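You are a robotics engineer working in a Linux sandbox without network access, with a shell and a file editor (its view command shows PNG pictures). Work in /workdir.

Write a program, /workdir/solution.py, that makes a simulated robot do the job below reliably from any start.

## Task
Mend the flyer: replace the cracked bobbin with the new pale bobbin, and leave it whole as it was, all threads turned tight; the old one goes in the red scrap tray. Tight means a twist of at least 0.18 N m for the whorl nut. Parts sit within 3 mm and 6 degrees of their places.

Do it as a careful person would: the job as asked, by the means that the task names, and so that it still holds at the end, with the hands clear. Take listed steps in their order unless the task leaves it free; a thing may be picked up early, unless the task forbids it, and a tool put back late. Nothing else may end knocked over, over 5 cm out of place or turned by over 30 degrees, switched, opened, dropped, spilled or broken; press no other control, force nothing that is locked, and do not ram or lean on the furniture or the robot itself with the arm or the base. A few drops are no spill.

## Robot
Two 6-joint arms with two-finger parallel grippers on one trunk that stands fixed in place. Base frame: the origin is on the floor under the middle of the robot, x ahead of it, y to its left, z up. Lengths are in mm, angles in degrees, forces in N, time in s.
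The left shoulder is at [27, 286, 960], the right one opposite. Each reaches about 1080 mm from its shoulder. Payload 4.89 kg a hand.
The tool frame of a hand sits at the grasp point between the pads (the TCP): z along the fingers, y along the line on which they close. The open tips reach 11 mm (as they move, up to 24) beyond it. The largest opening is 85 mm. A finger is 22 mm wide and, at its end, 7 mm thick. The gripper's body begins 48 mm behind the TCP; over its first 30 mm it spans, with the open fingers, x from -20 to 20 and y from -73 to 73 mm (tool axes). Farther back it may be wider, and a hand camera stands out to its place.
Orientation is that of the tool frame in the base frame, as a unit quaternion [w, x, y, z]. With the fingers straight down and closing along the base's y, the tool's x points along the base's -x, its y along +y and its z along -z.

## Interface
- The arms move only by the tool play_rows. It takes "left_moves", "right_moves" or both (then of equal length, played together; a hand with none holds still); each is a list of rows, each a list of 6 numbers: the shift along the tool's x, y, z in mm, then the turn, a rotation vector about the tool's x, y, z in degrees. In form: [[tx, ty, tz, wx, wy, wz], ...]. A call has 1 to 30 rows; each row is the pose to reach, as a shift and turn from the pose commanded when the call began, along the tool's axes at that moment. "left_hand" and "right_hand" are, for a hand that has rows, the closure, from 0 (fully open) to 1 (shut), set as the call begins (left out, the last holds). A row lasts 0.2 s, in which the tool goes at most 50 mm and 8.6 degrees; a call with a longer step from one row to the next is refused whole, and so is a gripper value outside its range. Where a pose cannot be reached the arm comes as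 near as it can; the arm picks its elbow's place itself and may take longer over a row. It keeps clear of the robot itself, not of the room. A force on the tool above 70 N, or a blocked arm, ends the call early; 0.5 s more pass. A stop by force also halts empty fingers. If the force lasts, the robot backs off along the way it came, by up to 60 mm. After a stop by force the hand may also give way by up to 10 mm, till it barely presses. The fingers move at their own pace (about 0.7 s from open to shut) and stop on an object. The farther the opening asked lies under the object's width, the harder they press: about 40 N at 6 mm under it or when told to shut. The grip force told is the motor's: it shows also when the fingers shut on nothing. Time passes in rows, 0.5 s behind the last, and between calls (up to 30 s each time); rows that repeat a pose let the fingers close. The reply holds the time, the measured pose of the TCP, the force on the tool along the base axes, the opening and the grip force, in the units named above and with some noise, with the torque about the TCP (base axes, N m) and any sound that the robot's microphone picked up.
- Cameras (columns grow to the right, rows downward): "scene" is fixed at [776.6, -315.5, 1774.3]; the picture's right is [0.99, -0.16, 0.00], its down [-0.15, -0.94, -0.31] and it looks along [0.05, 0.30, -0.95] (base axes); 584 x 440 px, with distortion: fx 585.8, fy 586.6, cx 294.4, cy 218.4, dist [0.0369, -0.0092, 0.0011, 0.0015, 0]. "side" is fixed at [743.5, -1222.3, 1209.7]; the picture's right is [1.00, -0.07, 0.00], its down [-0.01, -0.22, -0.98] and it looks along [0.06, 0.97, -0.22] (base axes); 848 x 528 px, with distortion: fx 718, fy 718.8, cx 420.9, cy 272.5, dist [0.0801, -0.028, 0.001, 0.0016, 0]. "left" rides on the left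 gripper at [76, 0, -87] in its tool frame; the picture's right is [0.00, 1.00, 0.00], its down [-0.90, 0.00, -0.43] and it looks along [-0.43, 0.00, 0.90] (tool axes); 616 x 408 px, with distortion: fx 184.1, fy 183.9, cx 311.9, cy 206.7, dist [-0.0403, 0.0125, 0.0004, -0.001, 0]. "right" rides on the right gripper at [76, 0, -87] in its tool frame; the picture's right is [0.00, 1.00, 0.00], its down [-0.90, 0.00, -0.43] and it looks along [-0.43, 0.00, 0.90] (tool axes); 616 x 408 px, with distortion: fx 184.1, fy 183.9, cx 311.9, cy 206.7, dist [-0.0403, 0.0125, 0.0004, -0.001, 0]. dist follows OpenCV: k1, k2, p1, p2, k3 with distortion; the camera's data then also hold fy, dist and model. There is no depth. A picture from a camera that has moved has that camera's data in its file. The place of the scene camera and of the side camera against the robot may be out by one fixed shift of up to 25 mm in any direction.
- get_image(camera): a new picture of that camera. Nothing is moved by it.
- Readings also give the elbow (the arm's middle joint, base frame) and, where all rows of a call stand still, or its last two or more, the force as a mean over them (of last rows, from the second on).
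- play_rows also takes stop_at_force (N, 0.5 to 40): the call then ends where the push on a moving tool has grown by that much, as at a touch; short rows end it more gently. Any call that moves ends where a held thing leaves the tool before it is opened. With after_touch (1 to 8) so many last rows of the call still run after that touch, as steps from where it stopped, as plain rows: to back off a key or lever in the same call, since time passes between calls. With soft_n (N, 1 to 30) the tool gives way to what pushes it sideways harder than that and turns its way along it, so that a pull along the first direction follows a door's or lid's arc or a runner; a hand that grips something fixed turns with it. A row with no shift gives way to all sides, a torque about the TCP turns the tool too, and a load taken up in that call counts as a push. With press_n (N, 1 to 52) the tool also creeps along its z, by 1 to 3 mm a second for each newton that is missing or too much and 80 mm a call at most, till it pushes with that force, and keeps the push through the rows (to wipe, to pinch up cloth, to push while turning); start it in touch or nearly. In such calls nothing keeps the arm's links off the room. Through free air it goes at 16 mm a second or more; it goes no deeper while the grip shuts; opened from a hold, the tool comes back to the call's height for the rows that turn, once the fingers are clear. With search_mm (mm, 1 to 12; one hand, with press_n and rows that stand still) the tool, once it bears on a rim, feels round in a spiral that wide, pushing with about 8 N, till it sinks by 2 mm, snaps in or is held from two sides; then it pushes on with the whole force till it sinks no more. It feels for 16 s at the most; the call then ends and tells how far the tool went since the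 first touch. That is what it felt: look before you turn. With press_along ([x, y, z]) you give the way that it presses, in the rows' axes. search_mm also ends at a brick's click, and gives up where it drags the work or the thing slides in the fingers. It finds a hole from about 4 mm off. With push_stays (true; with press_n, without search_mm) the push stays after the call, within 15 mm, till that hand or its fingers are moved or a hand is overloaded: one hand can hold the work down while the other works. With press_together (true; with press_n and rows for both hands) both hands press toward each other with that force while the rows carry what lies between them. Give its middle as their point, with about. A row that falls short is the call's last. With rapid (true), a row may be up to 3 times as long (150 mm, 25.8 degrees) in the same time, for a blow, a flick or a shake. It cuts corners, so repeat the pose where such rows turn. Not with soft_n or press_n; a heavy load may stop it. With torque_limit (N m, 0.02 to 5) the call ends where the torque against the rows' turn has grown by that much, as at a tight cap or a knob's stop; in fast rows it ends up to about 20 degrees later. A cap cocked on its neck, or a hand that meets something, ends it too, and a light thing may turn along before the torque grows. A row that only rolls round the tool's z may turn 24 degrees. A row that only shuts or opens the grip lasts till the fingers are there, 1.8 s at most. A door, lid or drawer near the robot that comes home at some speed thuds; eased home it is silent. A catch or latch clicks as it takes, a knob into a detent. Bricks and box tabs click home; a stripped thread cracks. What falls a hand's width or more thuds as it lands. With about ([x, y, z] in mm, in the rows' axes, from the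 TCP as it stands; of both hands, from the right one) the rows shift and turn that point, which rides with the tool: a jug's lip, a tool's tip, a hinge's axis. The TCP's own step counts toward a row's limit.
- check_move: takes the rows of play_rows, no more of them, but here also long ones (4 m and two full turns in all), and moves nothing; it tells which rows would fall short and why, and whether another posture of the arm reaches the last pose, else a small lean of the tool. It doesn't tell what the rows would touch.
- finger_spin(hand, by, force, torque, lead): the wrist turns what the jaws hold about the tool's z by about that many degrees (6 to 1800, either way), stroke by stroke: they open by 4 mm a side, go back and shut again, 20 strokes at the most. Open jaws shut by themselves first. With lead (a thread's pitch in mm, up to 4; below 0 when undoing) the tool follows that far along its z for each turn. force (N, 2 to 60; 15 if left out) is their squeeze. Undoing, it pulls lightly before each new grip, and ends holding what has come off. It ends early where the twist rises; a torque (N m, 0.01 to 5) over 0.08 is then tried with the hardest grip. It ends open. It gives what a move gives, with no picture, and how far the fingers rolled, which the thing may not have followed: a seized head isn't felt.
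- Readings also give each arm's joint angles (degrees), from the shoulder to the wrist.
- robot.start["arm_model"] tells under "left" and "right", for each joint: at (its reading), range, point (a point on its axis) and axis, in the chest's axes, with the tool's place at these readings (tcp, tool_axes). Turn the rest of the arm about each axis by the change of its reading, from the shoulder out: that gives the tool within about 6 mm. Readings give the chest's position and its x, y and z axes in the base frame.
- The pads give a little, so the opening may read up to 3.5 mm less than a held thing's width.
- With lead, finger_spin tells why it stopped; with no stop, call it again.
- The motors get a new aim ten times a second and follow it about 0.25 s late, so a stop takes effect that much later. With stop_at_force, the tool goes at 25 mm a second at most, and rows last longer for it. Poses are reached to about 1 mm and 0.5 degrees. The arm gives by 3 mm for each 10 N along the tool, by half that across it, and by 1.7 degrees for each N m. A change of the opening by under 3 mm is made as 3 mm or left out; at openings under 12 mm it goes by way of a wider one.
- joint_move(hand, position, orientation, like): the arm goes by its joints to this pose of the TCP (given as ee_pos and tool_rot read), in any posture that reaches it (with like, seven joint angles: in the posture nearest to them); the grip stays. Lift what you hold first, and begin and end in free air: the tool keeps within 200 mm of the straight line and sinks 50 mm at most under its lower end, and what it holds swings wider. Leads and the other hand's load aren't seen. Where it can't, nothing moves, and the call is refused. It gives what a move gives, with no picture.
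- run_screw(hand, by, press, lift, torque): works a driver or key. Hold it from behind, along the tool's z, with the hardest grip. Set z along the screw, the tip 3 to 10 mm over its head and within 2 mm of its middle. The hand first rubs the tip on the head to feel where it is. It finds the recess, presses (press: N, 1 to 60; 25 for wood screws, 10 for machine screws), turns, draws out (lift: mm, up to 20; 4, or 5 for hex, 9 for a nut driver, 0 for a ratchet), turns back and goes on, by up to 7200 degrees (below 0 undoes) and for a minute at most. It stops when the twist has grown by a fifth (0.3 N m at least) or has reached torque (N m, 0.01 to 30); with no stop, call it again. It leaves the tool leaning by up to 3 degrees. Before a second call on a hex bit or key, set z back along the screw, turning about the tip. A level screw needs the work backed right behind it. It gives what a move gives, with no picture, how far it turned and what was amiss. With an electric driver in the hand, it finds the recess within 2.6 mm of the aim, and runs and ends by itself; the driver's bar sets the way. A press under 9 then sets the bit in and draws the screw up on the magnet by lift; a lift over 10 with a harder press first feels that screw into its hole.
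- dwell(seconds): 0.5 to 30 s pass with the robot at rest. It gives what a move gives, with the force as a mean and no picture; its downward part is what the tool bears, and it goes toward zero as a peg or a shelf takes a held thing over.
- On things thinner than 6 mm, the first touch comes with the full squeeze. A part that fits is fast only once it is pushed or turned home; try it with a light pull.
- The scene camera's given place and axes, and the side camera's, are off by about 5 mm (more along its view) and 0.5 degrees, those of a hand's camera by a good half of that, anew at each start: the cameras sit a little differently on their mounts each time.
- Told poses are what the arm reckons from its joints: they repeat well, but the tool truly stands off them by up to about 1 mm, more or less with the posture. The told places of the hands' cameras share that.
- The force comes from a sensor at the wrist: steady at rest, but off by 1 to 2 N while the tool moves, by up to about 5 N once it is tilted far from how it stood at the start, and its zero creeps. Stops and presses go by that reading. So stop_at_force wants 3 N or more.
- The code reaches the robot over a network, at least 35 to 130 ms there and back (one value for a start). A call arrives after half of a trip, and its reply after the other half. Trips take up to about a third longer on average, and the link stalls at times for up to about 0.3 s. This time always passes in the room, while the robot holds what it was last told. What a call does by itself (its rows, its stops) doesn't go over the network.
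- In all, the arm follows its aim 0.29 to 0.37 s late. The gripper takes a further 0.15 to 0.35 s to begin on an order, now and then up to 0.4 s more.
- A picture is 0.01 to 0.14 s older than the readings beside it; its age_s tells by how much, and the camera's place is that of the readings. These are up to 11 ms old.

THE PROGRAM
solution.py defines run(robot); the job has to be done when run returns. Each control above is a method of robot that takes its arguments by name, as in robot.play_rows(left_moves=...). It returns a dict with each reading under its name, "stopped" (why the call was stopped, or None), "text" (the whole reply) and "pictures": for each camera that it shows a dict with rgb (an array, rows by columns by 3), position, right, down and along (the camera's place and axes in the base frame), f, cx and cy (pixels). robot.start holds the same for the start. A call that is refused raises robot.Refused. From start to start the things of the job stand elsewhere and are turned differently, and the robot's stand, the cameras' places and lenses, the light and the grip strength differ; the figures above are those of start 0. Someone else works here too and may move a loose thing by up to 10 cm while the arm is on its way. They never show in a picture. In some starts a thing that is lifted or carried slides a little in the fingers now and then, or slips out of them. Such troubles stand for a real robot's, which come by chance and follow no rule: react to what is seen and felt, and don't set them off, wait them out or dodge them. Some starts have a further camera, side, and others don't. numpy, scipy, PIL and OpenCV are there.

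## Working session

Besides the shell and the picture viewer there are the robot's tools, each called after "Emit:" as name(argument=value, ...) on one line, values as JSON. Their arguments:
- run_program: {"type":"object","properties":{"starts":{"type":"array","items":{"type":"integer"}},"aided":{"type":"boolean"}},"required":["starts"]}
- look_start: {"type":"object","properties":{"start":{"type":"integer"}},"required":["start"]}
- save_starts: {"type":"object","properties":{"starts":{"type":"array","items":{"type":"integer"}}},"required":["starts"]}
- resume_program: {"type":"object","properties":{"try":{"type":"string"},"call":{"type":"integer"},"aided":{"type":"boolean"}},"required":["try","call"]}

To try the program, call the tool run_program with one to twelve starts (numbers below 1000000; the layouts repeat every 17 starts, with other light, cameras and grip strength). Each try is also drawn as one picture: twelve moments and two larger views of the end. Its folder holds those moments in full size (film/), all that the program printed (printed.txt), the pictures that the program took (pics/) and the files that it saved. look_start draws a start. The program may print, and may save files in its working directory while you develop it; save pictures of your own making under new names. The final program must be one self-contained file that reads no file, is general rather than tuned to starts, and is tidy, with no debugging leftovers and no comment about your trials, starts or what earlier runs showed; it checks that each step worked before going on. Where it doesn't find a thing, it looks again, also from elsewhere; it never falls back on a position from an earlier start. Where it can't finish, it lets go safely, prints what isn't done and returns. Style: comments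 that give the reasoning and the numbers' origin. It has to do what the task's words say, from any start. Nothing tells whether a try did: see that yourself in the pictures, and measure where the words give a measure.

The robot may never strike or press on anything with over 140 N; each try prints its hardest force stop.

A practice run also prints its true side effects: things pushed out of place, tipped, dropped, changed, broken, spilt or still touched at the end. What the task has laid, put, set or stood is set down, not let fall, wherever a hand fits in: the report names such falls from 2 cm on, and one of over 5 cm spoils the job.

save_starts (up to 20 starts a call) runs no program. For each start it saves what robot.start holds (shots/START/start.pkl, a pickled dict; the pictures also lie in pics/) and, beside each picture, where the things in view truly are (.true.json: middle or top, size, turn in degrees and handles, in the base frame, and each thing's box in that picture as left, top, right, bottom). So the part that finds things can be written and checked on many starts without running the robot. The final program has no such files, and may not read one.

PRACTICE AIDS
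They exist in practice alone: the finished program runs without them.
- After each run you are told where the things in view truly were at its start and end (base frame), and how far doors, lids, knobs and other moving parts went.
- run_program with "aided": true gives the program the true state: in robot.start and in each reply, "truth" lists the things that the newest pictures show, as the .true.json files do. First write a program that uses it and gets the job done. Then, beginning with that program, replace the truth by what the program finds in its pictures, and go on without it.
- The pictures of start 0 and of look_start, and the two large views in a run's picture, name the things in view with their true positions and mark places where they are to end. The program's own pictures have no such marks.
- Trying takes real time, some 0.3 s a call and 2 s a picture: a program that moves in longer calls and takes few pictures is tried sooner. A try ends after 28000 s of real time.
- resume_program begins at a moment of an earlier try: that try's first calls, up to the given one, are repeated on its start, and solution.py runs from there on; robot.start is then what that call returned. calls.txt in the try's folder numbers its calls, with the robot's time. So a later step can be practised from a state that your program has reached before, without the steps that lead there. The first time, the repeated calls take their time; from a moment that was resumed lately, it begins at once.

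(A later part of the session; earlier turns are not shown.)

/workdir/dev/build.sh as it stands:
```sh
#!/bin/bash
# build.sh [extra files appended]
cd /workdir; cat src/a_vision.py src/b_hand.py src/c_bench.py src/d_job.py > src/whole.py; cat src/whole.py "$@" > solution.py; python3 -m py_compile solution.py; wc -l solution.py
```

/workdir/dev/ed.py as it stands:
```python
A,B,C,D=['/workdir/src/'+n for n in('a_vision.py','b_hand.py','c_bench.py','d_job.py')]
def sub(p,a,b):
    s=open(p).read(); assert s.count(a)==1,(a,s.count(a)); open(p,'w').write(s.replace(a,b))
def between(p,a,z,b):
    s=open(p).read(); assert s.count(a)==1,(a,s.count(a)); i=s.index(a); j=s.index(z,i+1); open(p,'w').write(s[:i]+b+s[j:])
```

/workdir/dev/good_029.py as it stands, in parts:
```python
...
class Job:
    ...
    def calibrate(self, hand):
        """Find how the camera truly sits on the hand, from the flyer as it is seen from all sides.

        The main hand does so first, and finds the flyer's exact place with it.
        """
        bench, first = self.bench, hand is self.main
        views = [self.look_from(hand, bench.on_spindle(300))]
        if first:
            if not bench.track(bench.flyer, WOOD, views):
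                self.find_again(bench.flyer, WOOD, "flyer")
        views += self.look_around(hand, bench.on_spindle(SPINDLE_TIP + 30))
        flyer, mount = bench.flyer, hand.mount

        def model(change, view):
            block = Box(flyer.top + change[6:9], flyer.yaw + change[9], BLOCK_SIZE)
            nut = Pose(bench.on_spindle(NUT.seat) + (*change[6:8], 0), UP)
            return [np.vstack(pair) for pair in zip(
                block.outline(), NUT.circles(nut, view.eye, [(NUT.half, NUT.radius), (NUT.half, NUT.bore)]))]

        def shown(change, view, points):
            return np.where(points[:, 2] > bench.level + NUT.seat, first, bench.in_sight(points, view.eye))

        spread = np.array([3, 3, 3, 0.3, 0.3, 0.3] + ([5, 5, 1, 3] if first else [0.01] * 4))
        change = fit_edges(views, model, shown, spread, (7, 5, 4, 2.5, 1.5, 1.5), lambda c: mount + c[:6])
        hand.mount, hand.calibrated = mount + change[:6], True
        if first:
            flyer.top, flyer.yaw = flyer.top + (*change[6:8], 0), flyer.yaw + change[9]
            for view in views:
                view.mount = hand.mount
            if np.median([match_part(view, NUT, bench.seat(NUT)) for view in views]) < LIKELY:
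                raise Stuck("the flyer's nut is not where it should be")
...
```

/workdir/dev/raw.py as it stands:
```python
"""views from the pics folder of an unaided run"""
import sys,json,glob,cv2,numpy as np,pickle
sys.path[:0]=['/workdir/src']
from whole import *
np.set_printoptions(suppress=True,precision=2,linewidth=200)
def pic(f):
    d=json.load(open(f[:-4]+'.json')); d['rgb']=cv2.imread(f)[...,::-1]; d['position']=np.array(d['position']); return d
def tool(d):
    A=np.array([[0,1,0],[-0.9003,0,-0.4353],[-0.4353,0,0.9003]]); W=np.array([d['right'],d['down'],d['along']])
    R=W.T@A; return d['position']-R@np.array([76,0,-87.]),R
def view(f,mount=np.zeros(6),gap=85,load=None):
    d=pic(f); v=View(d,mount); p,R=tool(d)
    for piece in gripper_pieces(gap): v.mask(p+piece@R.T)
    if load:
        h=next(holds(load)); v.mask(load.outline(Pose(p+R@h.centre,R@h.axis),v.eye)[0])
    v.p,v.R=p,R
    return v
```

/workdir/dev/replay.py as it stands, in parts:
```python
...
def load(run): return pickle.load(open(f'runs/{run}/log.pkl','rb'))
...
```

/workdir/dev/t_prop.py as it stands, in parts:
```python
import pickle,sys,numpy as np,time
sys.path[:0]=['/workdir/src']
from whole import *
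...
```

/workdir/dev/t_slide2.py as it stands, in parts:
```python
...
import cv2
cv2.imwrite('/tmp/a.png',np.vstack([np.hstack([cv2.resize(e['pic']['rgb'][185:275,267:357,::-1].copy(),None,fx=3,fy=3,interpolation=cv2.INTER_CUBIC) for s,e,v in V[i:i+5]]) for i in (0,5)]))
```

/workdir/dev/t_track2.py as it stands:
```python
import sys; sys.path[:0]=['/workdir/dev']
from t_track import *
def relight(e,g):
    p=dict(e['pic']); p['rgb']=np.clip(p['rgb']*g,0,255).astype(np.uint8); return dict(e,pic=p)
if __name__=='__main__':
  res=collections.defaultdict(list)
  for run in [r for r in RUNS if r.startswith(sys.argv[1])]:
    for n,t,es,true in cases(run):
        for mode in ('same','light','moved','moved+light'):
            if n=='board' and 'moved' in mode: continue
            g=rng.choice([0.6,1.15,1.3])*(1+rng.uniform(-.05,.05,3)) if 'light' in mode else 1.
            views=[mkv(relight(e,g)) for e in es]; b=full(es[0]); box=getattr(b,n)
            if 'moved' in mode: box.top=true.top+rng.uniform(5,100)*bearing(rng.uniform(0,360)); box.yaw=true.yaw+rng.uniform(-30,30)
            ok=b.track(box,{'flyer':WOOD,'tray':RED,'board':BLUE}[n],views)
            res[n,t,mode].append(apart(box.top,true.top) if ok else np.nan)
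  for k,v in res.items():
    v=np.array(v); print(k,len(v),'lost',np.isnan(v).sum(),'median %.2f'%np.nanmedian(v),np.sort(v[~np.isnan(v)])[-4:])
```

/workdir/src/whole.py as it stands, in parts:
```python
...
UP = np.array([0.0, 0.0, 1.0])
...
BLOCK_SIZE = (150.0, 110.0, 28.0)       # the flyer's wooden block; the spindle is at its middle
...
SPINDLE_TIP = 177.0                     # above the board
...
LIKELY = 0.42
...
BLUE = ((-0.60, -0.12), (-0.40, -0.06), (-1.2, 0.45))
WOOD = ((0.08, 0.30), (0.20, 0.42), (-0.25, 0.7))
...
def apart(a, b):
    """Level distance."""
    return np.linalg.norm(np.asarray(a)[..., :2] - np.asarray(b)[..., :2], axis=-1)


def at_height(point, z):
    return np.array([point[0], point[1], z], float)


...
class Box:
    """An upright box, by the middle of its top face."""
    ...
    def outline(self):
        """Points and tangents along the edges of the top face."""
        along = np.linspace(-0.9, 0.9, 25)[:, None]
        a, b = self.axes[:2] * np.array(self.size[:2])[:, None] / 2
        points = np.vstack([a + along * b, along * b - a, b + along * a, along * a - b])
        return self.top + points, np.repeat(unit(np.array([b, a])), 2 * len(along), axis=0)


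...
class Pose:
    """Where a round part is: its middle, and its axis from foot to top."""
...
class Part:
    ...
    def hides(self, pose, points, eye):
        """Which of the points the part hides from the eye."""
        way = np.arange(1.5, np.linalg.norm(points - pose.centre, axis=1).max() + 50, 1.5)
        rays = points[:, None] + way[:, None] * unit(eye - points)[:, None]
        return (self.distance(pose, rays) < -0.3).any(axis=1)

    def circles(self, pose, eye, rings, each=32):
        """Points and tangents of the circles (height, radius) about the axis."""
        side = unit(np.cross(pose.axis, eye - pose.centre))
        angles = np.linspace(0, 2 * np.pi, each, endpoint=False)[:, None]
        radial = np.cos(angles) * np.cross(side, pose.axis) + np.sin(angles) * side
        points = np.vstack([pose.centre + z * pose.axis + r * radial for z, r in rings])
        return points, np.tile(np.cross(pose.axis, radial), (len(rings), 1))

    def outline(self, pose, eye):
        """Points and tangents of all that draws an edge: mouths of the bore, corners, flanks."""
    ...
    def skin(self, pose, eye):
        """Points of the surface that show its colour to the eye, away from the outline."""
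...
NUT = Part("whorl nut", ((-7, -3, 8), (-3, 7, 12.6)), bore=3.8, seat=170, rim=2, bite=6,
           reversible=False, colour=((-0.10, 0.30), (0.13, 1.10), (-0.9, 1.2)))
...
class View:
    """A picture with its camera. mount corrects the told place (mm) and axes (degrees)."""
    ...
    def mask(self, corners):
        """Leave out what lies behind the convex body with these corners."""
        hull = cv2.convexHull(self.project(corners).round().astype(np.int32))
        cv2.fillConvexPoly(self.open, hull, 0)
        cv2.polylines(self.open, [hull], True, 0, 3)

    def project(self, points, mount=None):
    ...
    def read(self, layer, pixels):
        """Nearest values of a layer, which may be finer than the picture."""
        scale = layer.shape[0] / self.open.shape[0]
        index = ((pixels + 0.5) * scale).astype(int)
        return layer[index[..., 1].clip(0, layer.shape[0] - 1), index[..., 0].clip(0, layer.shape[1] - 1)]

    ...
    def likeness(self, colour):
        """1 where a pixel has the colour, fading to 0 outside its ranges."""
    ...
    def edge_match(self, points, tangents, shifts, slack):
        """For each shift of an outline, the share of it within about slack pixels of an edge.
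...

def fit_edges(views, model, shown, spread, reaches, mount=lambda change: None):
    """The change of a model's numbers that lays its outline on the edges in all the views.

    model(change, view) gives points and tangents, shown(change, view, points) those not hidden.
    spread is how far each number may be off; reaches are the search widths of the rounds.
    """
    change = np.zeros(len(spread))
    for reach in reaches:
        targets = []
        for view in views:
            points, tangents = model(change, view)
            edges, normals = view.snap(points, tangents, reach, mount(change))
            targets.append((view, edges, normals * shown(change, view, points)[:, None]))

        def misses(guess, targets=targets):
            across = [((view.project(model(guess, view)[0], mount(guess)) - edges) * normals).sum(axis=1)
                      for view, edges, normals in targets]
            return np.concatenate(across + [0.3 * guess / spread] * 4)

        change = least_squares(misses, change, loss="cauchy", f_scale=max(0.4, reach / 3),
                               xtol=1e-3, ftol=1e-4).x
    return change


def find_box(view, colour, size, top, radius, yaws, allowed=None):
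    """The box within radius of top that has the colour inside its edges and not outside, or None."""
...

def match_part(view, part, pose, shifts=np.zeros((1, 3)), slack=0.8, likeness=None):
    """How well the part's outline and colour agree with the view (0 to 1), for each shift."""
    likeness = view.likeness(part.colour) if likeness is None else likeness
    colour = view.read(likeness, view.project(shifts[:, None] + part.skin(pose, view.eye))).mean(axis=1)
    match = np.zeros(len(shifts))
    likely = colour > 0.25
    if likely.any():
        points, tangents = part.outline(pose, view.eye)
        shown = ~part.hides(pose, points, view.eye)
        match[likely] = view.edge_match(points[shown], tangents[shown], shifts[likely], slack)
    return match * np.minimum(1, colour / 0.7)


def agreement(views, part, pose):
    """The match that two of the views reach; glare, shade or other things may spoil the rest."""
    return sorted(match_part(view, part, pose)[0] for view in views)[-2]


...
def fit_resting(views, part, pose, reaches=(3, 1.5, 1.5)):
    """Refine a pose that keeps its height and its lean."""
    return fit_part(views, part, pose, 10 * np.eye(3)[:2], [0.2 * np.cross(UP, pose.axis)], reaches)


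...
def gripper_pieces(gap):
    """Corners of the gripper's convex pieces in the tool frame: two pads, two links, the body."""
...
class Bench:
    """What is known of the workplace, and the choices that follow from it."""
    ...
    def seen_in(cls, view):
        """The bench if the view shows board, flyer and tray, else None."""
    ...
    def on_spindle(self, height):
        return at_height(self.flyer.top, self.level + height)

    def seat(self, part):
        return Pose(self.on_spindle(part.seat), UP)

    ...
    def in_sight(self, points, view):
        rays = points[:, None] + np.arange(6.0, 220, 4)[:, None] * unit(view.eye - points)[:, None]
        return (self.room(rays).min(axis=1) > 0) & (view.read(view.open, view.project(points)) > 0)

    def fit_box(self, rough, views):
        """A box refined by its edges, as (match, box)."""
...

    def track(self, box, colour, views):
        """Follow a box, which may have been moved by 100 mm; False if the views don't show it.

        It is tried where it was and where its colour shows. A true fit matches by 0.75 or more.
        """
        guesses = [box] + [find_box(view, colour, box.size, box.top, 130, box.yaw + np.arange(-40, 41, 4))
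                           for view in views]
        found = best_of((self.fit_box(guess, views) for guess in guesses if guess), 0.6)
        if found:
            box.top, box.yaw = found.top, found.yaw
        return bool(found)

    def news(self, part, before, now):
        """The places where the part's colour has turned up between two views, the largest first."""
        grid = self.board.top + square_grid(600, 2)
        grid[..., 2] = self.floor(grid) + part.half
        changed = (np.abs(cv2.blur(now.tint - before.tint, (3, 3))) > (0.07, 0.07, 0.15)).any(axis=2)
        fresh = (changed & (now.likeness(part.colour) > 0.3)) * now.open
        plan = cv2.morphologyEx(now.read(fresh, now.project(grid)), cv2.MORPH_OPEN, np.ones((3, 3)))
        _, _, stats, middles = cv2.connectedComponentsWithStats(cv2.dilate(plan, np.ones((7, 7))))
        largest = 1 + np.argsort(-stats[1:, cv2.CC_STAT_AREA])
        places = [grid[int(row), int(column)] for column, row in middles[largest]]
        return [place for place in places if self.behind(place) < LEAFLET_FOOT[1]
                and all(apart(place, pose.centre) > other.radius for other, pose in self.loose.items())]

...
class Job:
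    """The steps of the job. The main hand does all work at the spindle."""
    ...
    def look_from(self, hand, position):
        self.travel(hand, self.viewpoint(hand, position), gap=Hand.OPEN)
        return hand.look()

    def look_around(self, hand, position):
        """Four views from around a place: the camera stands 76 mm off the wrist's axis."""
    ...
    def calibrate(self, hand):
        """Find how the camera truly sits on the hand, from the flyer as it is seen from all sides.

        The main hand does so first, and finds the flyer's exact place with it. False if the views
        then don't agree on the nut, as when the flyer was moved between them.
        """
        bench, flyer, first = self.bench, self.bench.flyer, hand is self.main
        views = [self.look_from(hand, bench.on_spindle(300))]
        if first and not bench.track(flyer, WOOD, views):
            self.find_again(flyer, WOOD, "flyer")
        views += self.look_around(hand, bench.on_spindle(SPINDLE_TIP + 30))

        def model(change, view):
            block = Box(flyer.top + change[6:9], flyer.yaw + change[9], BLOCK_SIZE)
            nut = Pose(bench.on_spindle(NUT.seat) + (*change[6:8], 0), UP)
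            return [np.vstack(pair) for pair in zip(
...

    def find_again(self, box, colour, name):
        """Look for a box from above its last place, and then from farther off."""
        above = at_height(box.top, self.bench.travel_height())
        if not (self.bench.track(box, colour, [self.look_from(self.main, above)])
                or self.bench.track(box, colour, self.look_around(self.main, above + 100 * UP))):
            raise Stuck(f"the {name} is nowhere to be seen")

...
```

```bash
cd /workdir && grep -E 'calibrate\[' runs/046_start248/out.txt | cut -c1-220; cat > /tmp/t.py <<'EOF'
import pickle,sys,numpy as np,cv2
sys.path[:0]=['/workdir/src']
from whole import *
np.set_printoptions(suppress=True,precision=2,linewidth=200)
L=pickle.load(open('/workdir/runs/046_start248/log.pkl','rb'))
ims=[]
for e in L[2:6]:
    v=View(e['pic'],e['mount']); pose=Pose(np.array([719,-123,918.]),UP)
    q=fit_resting([v],NUT,pose,(7,5,3,1.5)); px=v.project(NUT.skin(q,v.eye))
    pts,tg=NUT.outline(q,v.eye); sh=~NUT.hides(q,pts,v.eye)
    print(e['n'],q.centre,'rgb',np.median(v.read(v.image,px),axis=0),'tint',np.median(v.read(v.tint,px),axis=0),'like',v.read(v.likeness(NUT.colour),px).mean(),'edge',v.edge_match(pts[sh],tg[sh],np.zeros((1,3)),0.8))
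    ims.append(e['pic']['rgb'][...,::-1])
cv2.imwrite('/tmp/a.png',np.vstack([np.hstack(ims[:2]),np.hstack(ims[2:])]))
EOF
python3 /tmp/t.py
```

```text
[6-18 t32.4] calibrate[right] -> False mount [0. 0. 0. 0. 0. 0.] Box([ 707.4 -120.8  775.9],132.8) Box([ 676.2 -117.9  747.9],136.0) truth [719.0, -123.0, 918.0]
[18-30 t49.8] calibrate[right] -> False mount [0. 0. 0. 0. 0. 0.] Box([ 710.  -122.   775.9],141.7) Box([ 676.2 -117.9  747.9],136.0) truth [719.0, -123.0, 918.0]
[30-42 t67.5] calibrate[right] -> False mount [0. 0. 0. 0. 0. 0.] Box([ 708.7 -122.5  775.9],133.1) Box([ 676.2 -117.9  747.9],136.0) truth [719.0, -123.0, 918.0]
12 [ 718.32 -125.61  918.  ] rgb [166.89 137.2   59.33] tint [0.19 0.77 0.08] like 1.0 edge [0.49]
14 [ 718.44 -120.65  918.  ] rgb [254.56 254.78 210.46] tint [-0.    0.16  0.47] like 1.0 edge [0.52]
16 [ 722.37 -119.78  918.  ] rgb [236.95 200.69  92.99] tint [0.16 0.71 0.34] like 1.0 edge [0.54]
18 [ 723.19 -124.68  918.  ] rgb [193.61 148.7   60.32] tint [0.26 0.83 0.07] like 1.0 edge [0.51]
```

View /tmp/a.png

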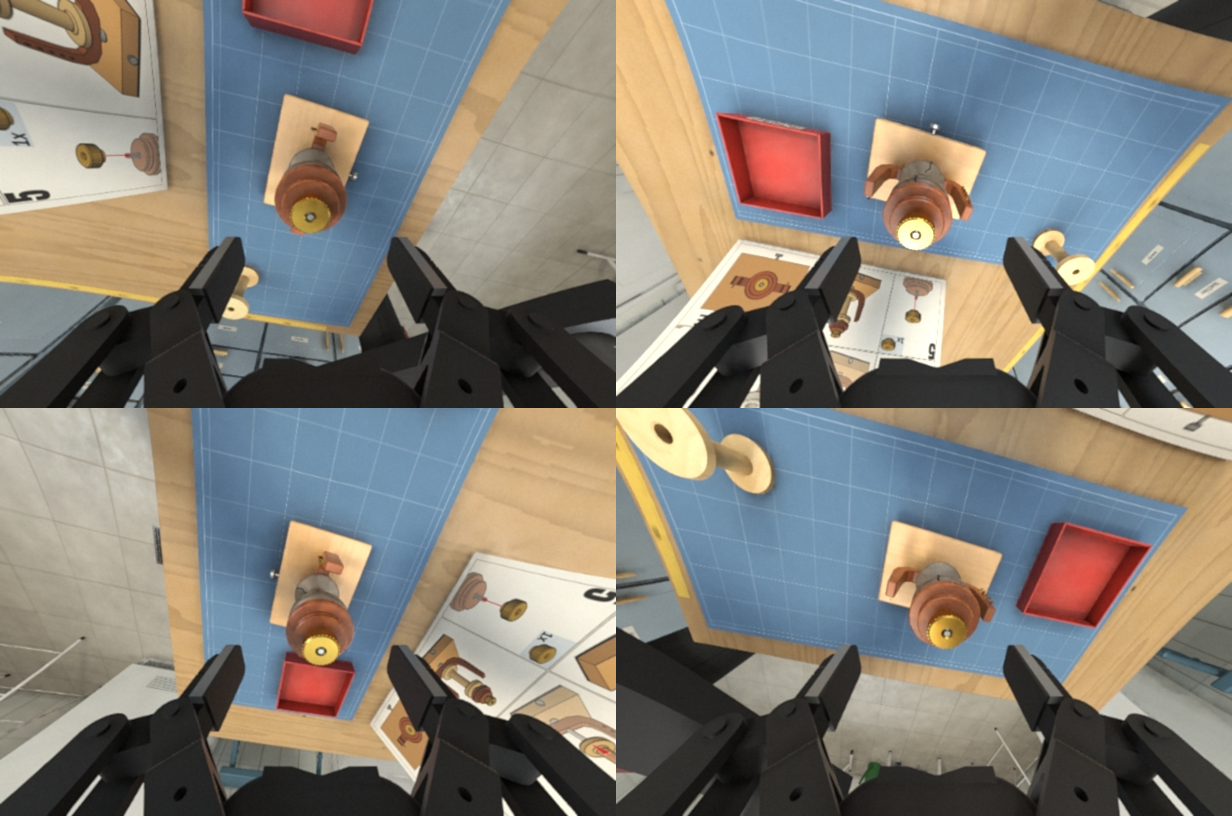

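```bash
cd /workdir && grep -E 'track\[|^   \. (8|9|10) ' runs/046_start248/out.txt | cut -c1-160; cat > /tmp/t.py <<'EOF'
import pickle,sys,numpy as np,cv2
sys.path[:0]=['/workdir/src']
from whole import *
np.set_printoptions(suppress=True,precision=2,linewidth=200)
L=pickle.load(open('/workdir/runs/046_start248/log.pkl','rb'))
b=Bench.seen_in(View(L[0]['pic'])); print(b.flyer)
ims=[]
for e in L[1:4]:
    v=View(e['pic'])
    for piece in gripper_pieces(e['gap']): v.mask(e['p']+piece@e['R'].T)
    g=find_box(v,WOOD,BLOCK_SIZE,b.flyer.top,130,b.flyer.yaw+np.arange(-40,41,4)); print('guess',g)
    im=cv2.resize(e['pic']['rgb'][...,::-1].copy(),None,fx=4,fy=4,interpolation=cv2.INTER_CUBIC)
    for x,c in ((b.flyer,(0,0,255)),(g,(0,255,0)),(Box(np.array([719,-123,776.]),133,BLOCK_SIZE),(255,0,0))):
        if x:
            m,f=b.fit_box(x,[v]); print('  ',round(m,2),f)
            for q in v.project(f.outline()[0]): cv2.circle(im,tuple(((q+.5)*4).astype(int)),2,c,-1)
    lk=cv2.resize((v.likeness(WOOD)*255).astype(np.uint8),None,fx=4,fy=4)[...,None].repeat(3,2)
    ims.append(np.vstack([im[340:900,980:1560],lk[340:900,980:1560]]))
cv2.imwrite('/tmp/a.png',np.hstack(ims))
EOF
python3 /tmp/t.py
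```

```text
   . 8 t21.8 r move<travel<look_from n5 p[709.6, -132.6, 1048.0] F[0.9, 0.3, -0.7] M0.01 gap85.2/0.1 j0.0 
[9-9 t21.8] track[Box([ 708.2 -120.1  775.9],133.0)] -> True 
   . 10 t26.4 r move<travel<look_around n17 p[708.5, -120.1, 984.1] F[0.8, 0.2, 0.5] M0.02 gap85.2/0.0 j-135.1 
[21-21 t39.2] track[Box([ 708.4 -120.7  775.9],133.1)] -> True 
[33-33 t56.8] track[Box([ 708.3 -120.5  775.9],133.2)] -> True 
Box(top=array([ 709.21, -132.88,  776.  ]), yaw=132, size=(150.0, 110.0, 28.0))
guess Box(top=array([ 709.21, -120.88,  776.  ]), yaw=np.int64(132), size=(150.0, 110.0, 28.0))
   0.35 Box(top=array([ 711.77, -129.24,  776.  ]), yaw=np.float64(124.57405467843324), size=(150.0, 110.0, 28.0))
   0.68 Box(top=array([ 708.09, -120.09,  776.  ]), yaw=np.float64(133.05778063642555), size=(150.0, 110.0, 28.0))
   0.68 Box(top=array([ 708.14, -120.14,  776.  ]), yaw=np.float64(133.01093448161572), size=(150.0, 110.0, 28.0))
guess Box(top=array([ 724.21, -129.88,  776.  ]), yaw=np.int64(132), size=(150.0, 110.0, 28.0))
   0.04 Box(top=array([ 712.84, -130.12,  776.  ]), yaw=np.float64(138.9739954976629), size=(150.0, 110.0, 28.0))
   0.6 Box(top=array([ 726.65, -128.93,  776.  ]), yaw=np.float64(133.13289406145114), size=(150.0, 110.0, 28.0))
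   0.15 Box(top=array([ 722.51, -124.51,  776.  ]), yaw=np.float64(133.2487328265863), size=(150.0, 110.0, 28.0))
guess Box(top=array([ 712.21, -126.88,  776.  ]), yaw=np.int64(132), size=(150.0, 110.0, 28.0))
   0.5 Box(top=array([ 713.19, -130.44,  776.  ]), yaw=np.float64(133.04042177737094), size=(150.0, 110.0, 28.0))
   0.49 Box(top=array([ 713.21, -130.4 ,  776.  ]), yaw=np.float64(133.06635779933708), size=(150.0, 110.0, 28.0))
   0.14 Box(top=array([ 719.16, -125.92,  776.  ]), yaw=np.float64(131.71536689134436), size=(150.0, 110.0, 28.0))
```

View /tmp/a.png

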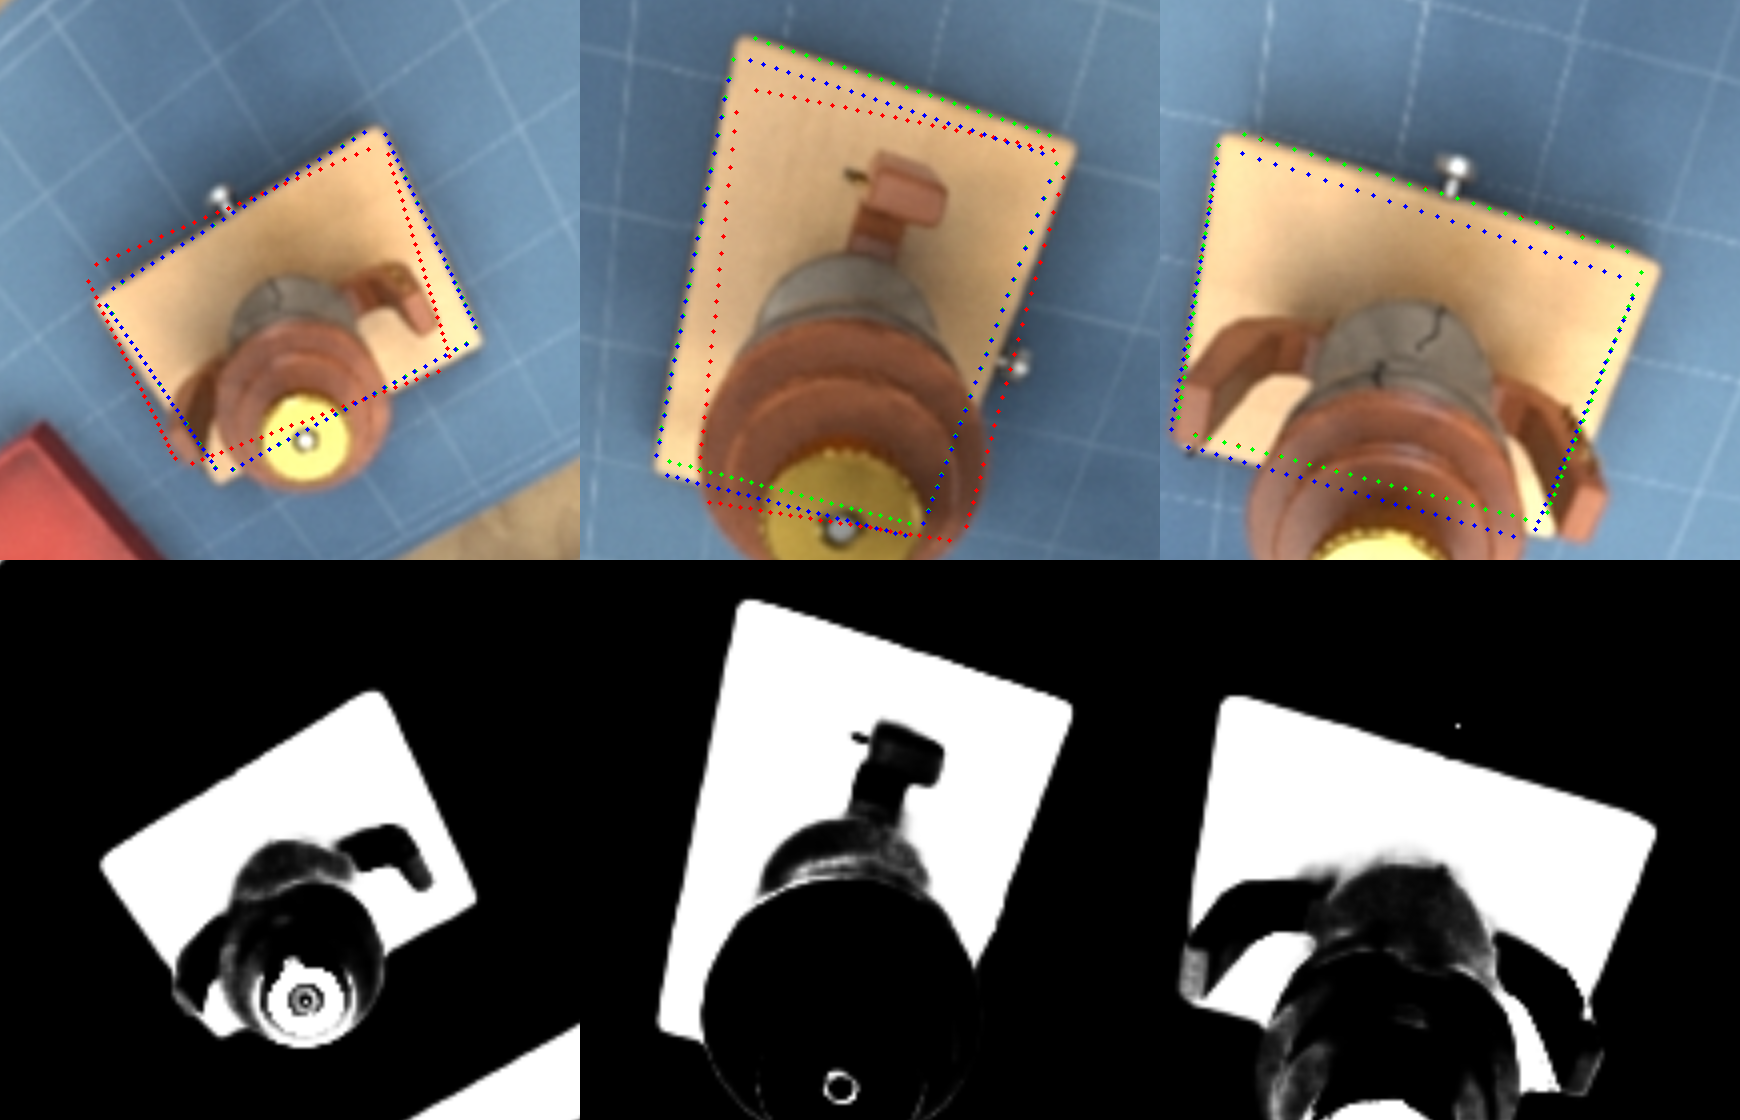

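```bash
cd /workdir && cat dev/t_cal.py; grep -h -o -E 'calibrate\[\w+\] -> \w+ mount \[[^]]*\]' runs/*/out.txt | sed -E 's/.*mount \[//; s/\]//' | sort -u | python3 -c "
import sys,numpy as np
M=np.array([l.split() for l in sys.stdin],float); M=M[M.any(1)]; print(len(M),M.mean(0).round(2),M.std(0).round(2),abs(M).max(0))"
```

```text
import sys,os; sys.path[:0]=['/workdir/dev']
from t_track2 import *
import raw, whole
class R: pass
def calib(scene,pics,level=748):
    r=R(); r.start=pickle.load(open('shots/0/start.pkl','rb')); job=Job(r); b=job.bench=Bench.seen_in(View(scene))
    if not b: return None
    views=[]
    for d in pics:
        v=View(d); p,Rm=raw.tool(d)
        for piece in gripper_pieces(85): v.mask(p+piece@Rm.T)
        views.append(v)
    job.look_from=lambda *a: views[0]; job.look_around=lambda *a: views[1:]
    try: job.calibrate(job.main); ok='ok'
    except (Stuck,Setback) as e: ok=str(e)
    return ok,b.flyer.top[:2],np.array([match_part(v,NUT,b.seat(NUT))[0] for v in views]),job.main.mount
sets=[]
for run in RUNS:
    L=load(run); c=[e['pic'] for e in L if 'calibrate' in e['tag']][:5]; sets.append((run,L[0]['pic'],c))
for d in sorted(glob.glob('runs/029*')):
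    F=[f for f in sorted(glob.glob(d+'/pics/*.png')) if '/000' not in f]
    if F: sets.append((d[5:],raw.pic(F[0]),[raw.pic(f) for f in F[1:6]]))
for run,scene,c in sets[int(sys.argv[1])::2]:
    r=calib(scene,c)
    if not r: continue
    more=[calib(scene,[relight({'pic':p},g)['pic'] for p in c]) for g in (0.6,1.25)]
    print(run,*r[:3],[(m[0],round(float(apart(m[1],r[1])),2),round(float(np.median(m[2])),2)) for m in more])
132 [-0.57 -0.09 -0.92 -0.23  0.12  0.05] [3.46 4.31 3.57 0.77 0.59 0.38] [26.84 34.13  9.41  6.43  4.61  3.13]
```

```bash
cd /workdir && cp src/whole.py /tmp/whole_old.py && grep -H -o -E 'calibrate\[\w+\] -> \w+ mount \[[^]]*\]' runs/*/out.txt | python3 -c "
import sys,re,numpy as np
R=[(l.split('/')[1],np.array(re.search(r'mount \[(.*)\]',l)[1].split(),float)) for l in sys.stdin]
for r,m in R:
    if abs(m[:3]).max()>7.5 or abs(m[3:]).max()>0.8: print(r,m)
M=np.array([m for r,m in R if m.any() and abs(m[:3]).max()<15]); print(M.mean(0).round(2),M.std(0).round(2))"
python3 - <<'EOF'
import sys; sys.path.insert(0,'dev')
from ed import *
sub(A,'def fit_edges(views, model, shown, spread, reaches, mount=lambda change: None):','def fit_edges(views, model, shown, spread, reaches, mount=lambda change: None, start=0.0):')
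sub(A,'    change = np.zeros(len(spread))\n','    change = np.zeros(len(spread)) + start\n')
sub(C,'''    def track(self, box, colour, views):
        """Follow a box, which may have been moved by 100 mm; False if the views don't show it.

        It is tried where it was and where its colour shows. A true fit matches by 0.75 or more.
        """
        guesses = [box] + [find_box(view, colour, box.size, box.top, 130, box.yaw + np.arange(-40, 41, 4))
                           for view in views]
''','''    def track(self, box, colour, views):
        """Follow a box; False if the views don't show it.

        It is tried where it was and where its colour shows. A true fit matches by 0.75 or more.
        """
        guesses = [box] + [box_nearby(view, colour, box) for view in views]
''')
sub(A,'''def match_part(view''','''def box_nearby(view, colour, box):
    """A known box as the view shows it, right to 3 mm, or None. It may have been moved by 100 mm."""
    return find_box(view, colour, box.size, box.top, 130, box.yaw + np.arange(-40, 41, 4))


def match_part(view''')
sub(C,'''    def news(self''','''    def fit_mount(self, views, place_flyer):
        """How the camera of these views of the flyer truly sits on its hand, or None.

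        With place_flyer, the flyer is still whole, and its exact place is found along with it.
        """
        flyer = self.flyer

        def block(change):
            return Box(flyer.top + change[6:9], flyer.yaw + change[9], BLOCK_SIZE)

        def block_and_nut(change, view):
            nut = Pose(self.on_spindle(NUT.seat) + (*change[6:8], 0), UP)
            top = NUT.circles(nut, view.eye, [(NUT.half, NUT.radius), (NUT.half, NUT.bore)])
            return [np.vstack(pair) for pair in zip(block(change).outline(), top)]

        def shown(change, view, points):
            return (points[:, 2] > self.level + NUT.seat) | self.in_sight(points, view)

        def misses(change):
            points = block(change).outline()[0]
            return np.concatenate([(view.project(points, change[:6]) - view.project(box.outline()[0])).ravel()
                                   for view, box in sighted] + [5 * change / spread])

        # The told place of the camera can put the block 15 mm off, too far to tell which edge is
        # which. So go from its colour to its edges, and only then to the small circles of the nut.
        sighted = [(view, box) for view in views if (box := box_nearby(view, WOOD, flyer))]
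        if len(sighted) < 3:
            return None
        spread = np.array([3, 3, 3, 0.3, 0.3, 0.3] + ([15, 15, 1, 10] if place_flyer else [0.01] * 4))
        change = least_squares(misses, 0 * spread, loss="soft_l1", f_scale=3, x_scale=spread).x
        models = [lambda change, _: block(change).outline()] + [block_and_nut] * place_flyer
        for model in models:
            flyer.top, flyer.yaw = block(change).top, block(change).yaw
            change[6:] = 0
            change = fit_edges(views, model, shown, spread, (5, 4, 2.5, 1.5, 1.5), lambda change: change[:6], change)
        flyer.top, flyer.yaw = at_height(block(change).top, self.level + BLOCK_SIZE[2]), block(change).yaw
        return change[:6]

    def news(self''')
between(D,'''        bench, flyer, first = self.bench, self.bench.flyer, hand is self.main
''','''    def find_again''','''        bench, first = self.bench, hand is self.main
        views = [self.look_from(hand, bench.on_spindle(300))]
        if first:
            bench.flyer = box_nearby(views[0], WOOD, bench.flyer) or bench.flyer
        views += self.look_around(hand, bench.on_spindle(SPINDLE_TIP + 30))
        mount = bench.fit_mount(views, place_flyer=first)
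        if mount is None:
            return False
        for view in views:
            view.mount = mount
        if first:
            if agreement(views, NUT, bench.seat(NUT)) < LIKELY:
                return False
            bench.track(bench.board, BLUE, views)
        hand.mount, hand.calibrated = mount, True
        return True

''')
EOF
dev/build.sh dev/harness.py
cat > dev/t_cal2.py <<'EOF'
import sys,os,glob,pickle,numpy as np,time
sys.path[:0]=['/workdir/dev','/workdir/src','/tmp']
import raw, whole, whole_old
from scipy.spatial.transform import Rotation
class R: pass
START=pickle.load(open('/workdir/shots/0/start.pkl','rb'))
def calib(W,b0,pics,err=np.zeros(6),off=np.zeros(3),second=None):
    r=R(); r.start=START; job=W.Job(r); b=job.bench=W.Bench(*[W.Box(x.top+off,x.yaw,x.size) for x in (b0.board,second or b0.flyer,b0.tray)])
    views=[]
    for d in pics:
        p,Rm=raw.tool(d); v=W.View(d)
        for piece in W.gripper_pieces(85): v.mask(p+piece@Rm.T)
        A=Rotation.from_rotvec(err[3:],degrees=True).as_matrix()@v.axes
        v2=W.View({**d,'position':d['position']+err[:3]@v.axes,'right':A[0],'down':A[1],'along':A[2]}); v2.open=v.open; views.append(v2)
    job.look_from=lambda *a: views[0]; job.look_around=lambda *a: views[1:]
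    h=job.hands[1 if second else 0]
    try: ok=job.calibrate(h)
    except (W.Stuck,W.Setback) as e: ok=False
    return ok,b.flyer,W.agreement(views,W.NUT,b.seat(W.NUT)),h.mount
if not os.path.exists('/tmp/calsets.pkl'):
    sets=[]
    for d in sorted(glob.glob('/workdir/runs/0[34]*')):
        F=[f for f in sorted(glob.glob(d+'/pics/*.png')) if '/000' not in f]
        if len(F)>14 and 'scene' in F[0]: sets.append((d[14:],raw.pic(F[0]),[raw.pic(f) for f in F[1:6]]))
    pickle.dump(sets,open('/tmp/calsets.pkl','wb')); print(len(sets)); sys.exit()
sets=pickle.load(open('/tmp/calsets.pkl','rb')); rng=np.random.default_rng(1)
for run,scene,c in sets[int(sys.argv[1])::int(sys.argv[2])]:
    b0=whole.Bench.seen_in(whole.View(scene))
    if not b0: continue
    o=calib(whole_old,b0,c); t=time.time(); r=calib(whole,b0,c); t=time.time()-t; more=[]
    for i in range(3):
        err=rng.normal(size=6)*(5,5,5,.5,.5,.5)
        m=calib(whole,b0,c,err,np.append(rng.uniform(-25,25,2),0)) if i<2 else calib(whole,b0,c,err,second=r[1])
        more.append(f"{'' if m[0] else 'FAIL '}{whole.apart(m[1].top,r[1].top):.1f}/{np.linalg.norm(m[3][:3]+err[:3]-r[3][:3]):.1f}")
    print(run,o[0],r[0],r[1].top[:2].round(1),f'd{whole.apart(o[1].top,r[1].top):.2f} agr {o[2]:.2f} {r[2]:.2f} t{t:.0f}',r[3].round(1),*more,flush=True)
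EOF
python3 dev/t_cal2.py 0 1; export OMP_NUM_THREADS=1 OPENBLAS_NUM_THREADS=1; (python3 dev/t_cal2.py 0 2 > /tmp/c0 2>&1 & python3 dev/t_cal2.py 1 2 > /tmp/c1 2>&1; wait); sort /tmp/c0 /tmp/c1
```

```text
011_start22 [-0.14  1.37 -3.08 -0.58  1.01  0.16]
012_start25 [-1.11  0.72  8.7   0.02  0.27  0.13]
016_start36 [ 0.02 -0.32 -8.09 -0.26 -0.16  0.11]
017_start19 [ 26.84 -34.13  -1.81  -6.43  -4.61  -3.13]
017_start29 [-6.32  9.77 -2.5   1.08  0.92  0.6 ]
024_start111 [-20.14 -25.46  -5.39  -5.51   3.98   2.1 ]
024_start116 [-3.6   2.51  0.72  0.56  0.87 -0.26]
045_start243 [-2.84  2.16 -9.41 -0.02 -0.   -0.17]
045_start246 [ 1.9  -3.32 -4.59 -0.08 -0.23  0.89]
[-0.64  0.36 -0.88 -0.14  0.13  0.06] [1.84 2.19 3.58 0.29 0.25 0.18]
1751 solution.py
47
033_start209 True True [840.7 164.7] d0.03 agr 0.78 0.79 t4 [-0.7 -0.   0.6 -0.2  0.   0. ] 0.0/0.4 0.0/0.1 0.0/1.3
033_start213 True True [699.8 -88.1] d0.02 agr 0.73 0.73 t4 [-3.1 -1.5  3.  -0.4  0.1  0.1] 0.0/0.6 0.0/0.2 0.0/1.3
033_start214 True True [ 719.  -122.1] d0.02 agr 0.82 0.82 t5 [ 0.7 -1.1 -3.5 -0.7  0.  -0. ] 0.0/0.5 0.0/0.4 0.0/1.9
033_start215 True True [690.6 -19. ] d0.01 agr 0.67 0.67 t5 [-3.3  1.1  1.1 -0.3  0.   0.1] 0.1/0.4 0.1/0.3 0.0/1.0
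033_start216 True True [613.7 -54.9] d0.01 agr 0.78 0.79 t5 [ 1.2  1.6 -0.  -0.4  0.   0. ] 0.0/0.6 0.0/1.0 0.0/1.4
033_start217 True True [760.  170.2] d0.01 agr 0.78 0.78 t4 [-0.8  0.8 -1.6 -0.4 -0.2 -0.1] 0.0/0.6 0.1/0.9 0.0/1.3
033_start218 True True [728.3  11.1] d0.01 agr 0.81 0.81 t5 [-2.6  0.3 -5.2 -0.5  0.2  0.3] 0.0/0.2 0.0/0.2 0.0/1.2
033_start219 True True [801.4 -69.9] d0.01 agr 0.82 0.83 t4 [-4.9  1.1 -2.9 -0.1  0.1  0.2] 0.0/0.5 0.0/0.1 0.0/1.1
033_start220 True True [722.5   6.3] d0.03 agr 0.74 0.73 t5 [0.4 1.4 0.1 0.  0.1 0. ] 0.0/0.1 0.0/0.4 0.0/1.5
034_start214 True True [ 719. -122.] d0.02 agr 0.80 0.80 t5 [ 0.6 -0.3 -2.8 -0.5  0.  -0. ] 0.0/0.2 0.0/0.7 0.0/1.4
034_start216 True True [613.8 -54.9] d0.01 agr 0.78 0.78 t4 [ 1.4  2.4  0.3 -0.3  0.   0. ] 0.0/0.3 0.1/1.8 0.0/1.0
039_start221 True True [768.6 -43.9] d0.02 agr 0.82 0.81 t6 [-4.   0.7 -4.8 -0.6 -0.   0. ] 0.0/0.2 0.1/1.9 0.0/1.2
039_start222 True True [726.6  -7.7] d0.05 agr 0.80 0.79 t4 [-1.3 -0.1  1.8 -0.3  0.1 -0. ] 0.1/0.4 0.1/1.0 0.0/1.0
039_start223 True True [577.8  34.2] d0.01 agr 0.77 0.76 t5 [ 0.9 -1.1  1.5 -0.6  0.3  0.1] 0.1/0.4 0.1/0.8 0.0/1.4
039_start224 True True [779.2 -58.9] d0.04 agr 0.82 0.81 t5 [-5.3 -4.5 -8.2 -0.1  0.6 -1.2] 0.1/2.2 0.0/0.4 0.0/1.5
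039_start225 True True [ 463.1 -481.3] d0.02 agr 0.82 0.83 t5 [ 1.1 -0.1 -3.2 -0.5  0.1 -0. ] 0.0/1.3 0.0/1.4 0.0/1.4
039_start226 True True [840.1 165.3] d0.02 agr 0.82 0.81 t4 [-1.3 -0.3 -5.3 -0.3  0.2  0.1] 0.0/0.3 0.0/1.0 0.0/2.0
039_start227 True True [ 822.3 -106.8] d0.01 agr 0.74 0.74 t4 [-2.5  1.9 -3.8 -0.  -0.1  0. ] 0.0/0.2 0.0/1.3 0.0/1.3
039_start228 True True [ 669.4 -152.6] d0.01 agr 0.81 0.82 t4 [-0.6 -2.   5.5  0.   0.1  0.1] 0.0/1.1 0.0/0.6 0.0/1.4
039_start229 True True [570.4  -3.4] d0.00 agr 0.79 0.79 t5 [ 1.3 -0.4 -5.9 -0.   0.2  0.3] 0.1/3.5 0.0/0.3 0.0/3.0
042_start222 True True [726.6  -7.7] d0.01 agr 0.79 0.78 t4 [-1.2  0.   2.2 -0.2  0.1  0. ] 0.0/0.5 0.0/0.5 0.0/0.6
042_start230 True True [699.  -88.8] d0.01 agr 0.73 0.73 t4 [ 0.3  0.6 -9.4 -0.1  0.3  0.2] 0.0/0.4 0.0/0.5 0.0/1.2
042_start231 True True [ 719.3 -122.6] d0.03 agr 0.80 0.80 t5 [-0.5 -4.5 -1.4 -0.3  0.1  0.1] 0.0/1.1 0.0/0.7 0.0/3.0
042_start232 True True [691.7 -18.9] d0.02 agr 0.77 0.78 t4 [-1.   2.6  2.9 -0.1  0.1  0.1] 0.0/0.8 0.1/0.7 0.0/0.4
042_start233 True True [613.9 -55.8] d0.04 agr 0.74 0.74 t4 [-1.8  0.1 -4.7 -0.1  0.1  0. ] 0.0/0.6 0.0/0.8 0.0/0.8
042_start234 True True [759.3 170.1] d0.02 agr 0.77 0.78 t5 [-2.3 -0.9 -1.8 -0.7  0.1  0. ] 0.0/0.6 0.0/0.6 0.0/1.6
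042_start235 True True [728.3  10.3] d0.01 agr 0.83 0.83 t4 [-1.1 -0.1 -2.2  0.  -0.3 -0.1] 0.0/0.3 0.0/0.4 0.0/0.8
042_start236 True True [801.9 -69.8] d0.01 agr 0.81 0.81 t4 [-2.7 -1.4  0.4 -0.3  0.2  0.2] 0.0/0.6 0.0/0.6 0.0/2.8
042_start237 True True [723.4   5.9] d0.04 agr 0.76 0.76 t4 [-0.5  0.3 -3.7 -0.3  0.2  0.2] 0.0/1.0 0.0/1.5 0.0/0.5
045_start238 True True [768.4 -43.7] d0.01 agr 0.78 0.78 t4 [ 0.6  0.8  3.8 -0.2 -0.  -0. ] 0.0/0.8 0.0/1.3 0.0/1.8
045_start239 True True [728.1  -8.3] d0.02 agr 0.78 0.78 t4 [ 1.  -2.5  0.   0.1  0.3  0.1] 0.0/0.8 0.0/0.7 0.0/1.7
045_start240 True True [577.5  35. ] d0.01 agr 0.76 0.76 t4 [-2.2 -0.8  3.6 -0.4 -0.1  0.2] 0.1/1.0 0.0/0.8 0.0/1.5
045_start241 True True [779.1 -59.5] d0.04 agr 0.80 0.81 t4 [-1.9 -2.9 -1.2 -0.2  0.3  0.1] 0.0/0.2 0.0/0.6 0.0/0.8
045_start242 True True [ 463.9 -481.2] d0.03 agr 0.76 0.76 t5 [-2.4  1.   2.7  0.1 -0.2  0.1] 0.0/0.4 0.0/0.3 0.0/1.0
045_start243 True True [840.4 165.3] d0.02 agr 0.79 0.78 t5 [ 0.7  1.8 -0.9  0.2  0.1  0. ] 0.1/0.5 0.0/0.2 0.0/1.3
045_start244 True True [ 821.4 -106.3] d0.06 agr 0.70 0.71 t4 [-1.2 -1.6 -1.9  0.1  0.1  0. ] 0.1/0.6 0.0/0.2 0.0/2.9
045_start245 True True [ 668.8 -152.8] d0.01 agr 0.83 0.83 t5 [-2.6 -0.2 -2.2 -0.5 -0.2 -0.1] 0.0/0.6 0.0/0.3 0.0/1.6
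045_start246 True True [570.5  -3.4] d0.02 agr 0.82 0.83 t5 [-0.7  3.2 -1.1 -0.2  0.3  0.5] 0.1/1.2 0.0/0.8 0.0/1.6
046_start247 True True [698.7 -88.2] d0.01 agr 0.75 0.76 t5 [ 1.2  1.4 -1.1 -0.4  0.2  0. ] 0.0/0.5 0.0/0.6 0.0/2.0
046_start248 False True [ 719.2 -122.3] d12.27 agr 0.10 0.76 t5 [-3.   1.1 12.9 -0.5 -0.1  0.1] 0.0/0.3 0.0/0.3 0.0/0.9
046_start249 True True [691.9 -19.2] d0.04 agr 0.71 0.71 t4 [-3.3  1.9 -3.7 -0.1 -0.1  0. ] 0.0/0.9 0.0/0.5 0.0/1.3
046_start250 True True [613.9 -54.2] d0.03 agr 0.81 0.81 t4 [ 1.3 -1.2 -2.3 -0.3 -0.  -0.1] 0.0/0.9 0.0/0.4 0.0/0.8
046_start251 True True [760.3 170. ] d0.03 agr 0.80 0.80 t5 [ 1.3  0.  -1.2 -0.4  0.3  0.1] 0.1/0.1 0.1/1.0 0.0/1.5
046_start252 True True [728.2  10.6] d0.02 agr 0.81 0.82 t5 [-0.8 -0.5 -3.7 -0.   0.2 -0.1] 0.0/0.4 0.0/0.9 0.0/1.7
046_start253 True True [801.8 -70.4] d0.01 agr 0.79 0.78 t5 [ 1.5 -1.7 -3.7 -0.3  0.1 -0. ] 0.0/0.8 0.1/0.4 0.0/2.2
046_start254 True True [722.3   5.9] d0.03 agr 0.81 0.80 t4 [-1.7  6.  -1.5 -0.1  0.2  0.1] 0.0/0.9 0.1/0.3 0.0/1.4
046_start255 True True [768.6 -43.3] d0.02 agr 0.79 0.80 t5 [-0.1  1.4  0.8 -0.1  0.1 -0.1] 0.0/0.5 0.0/0.5 0.0/0.9
```

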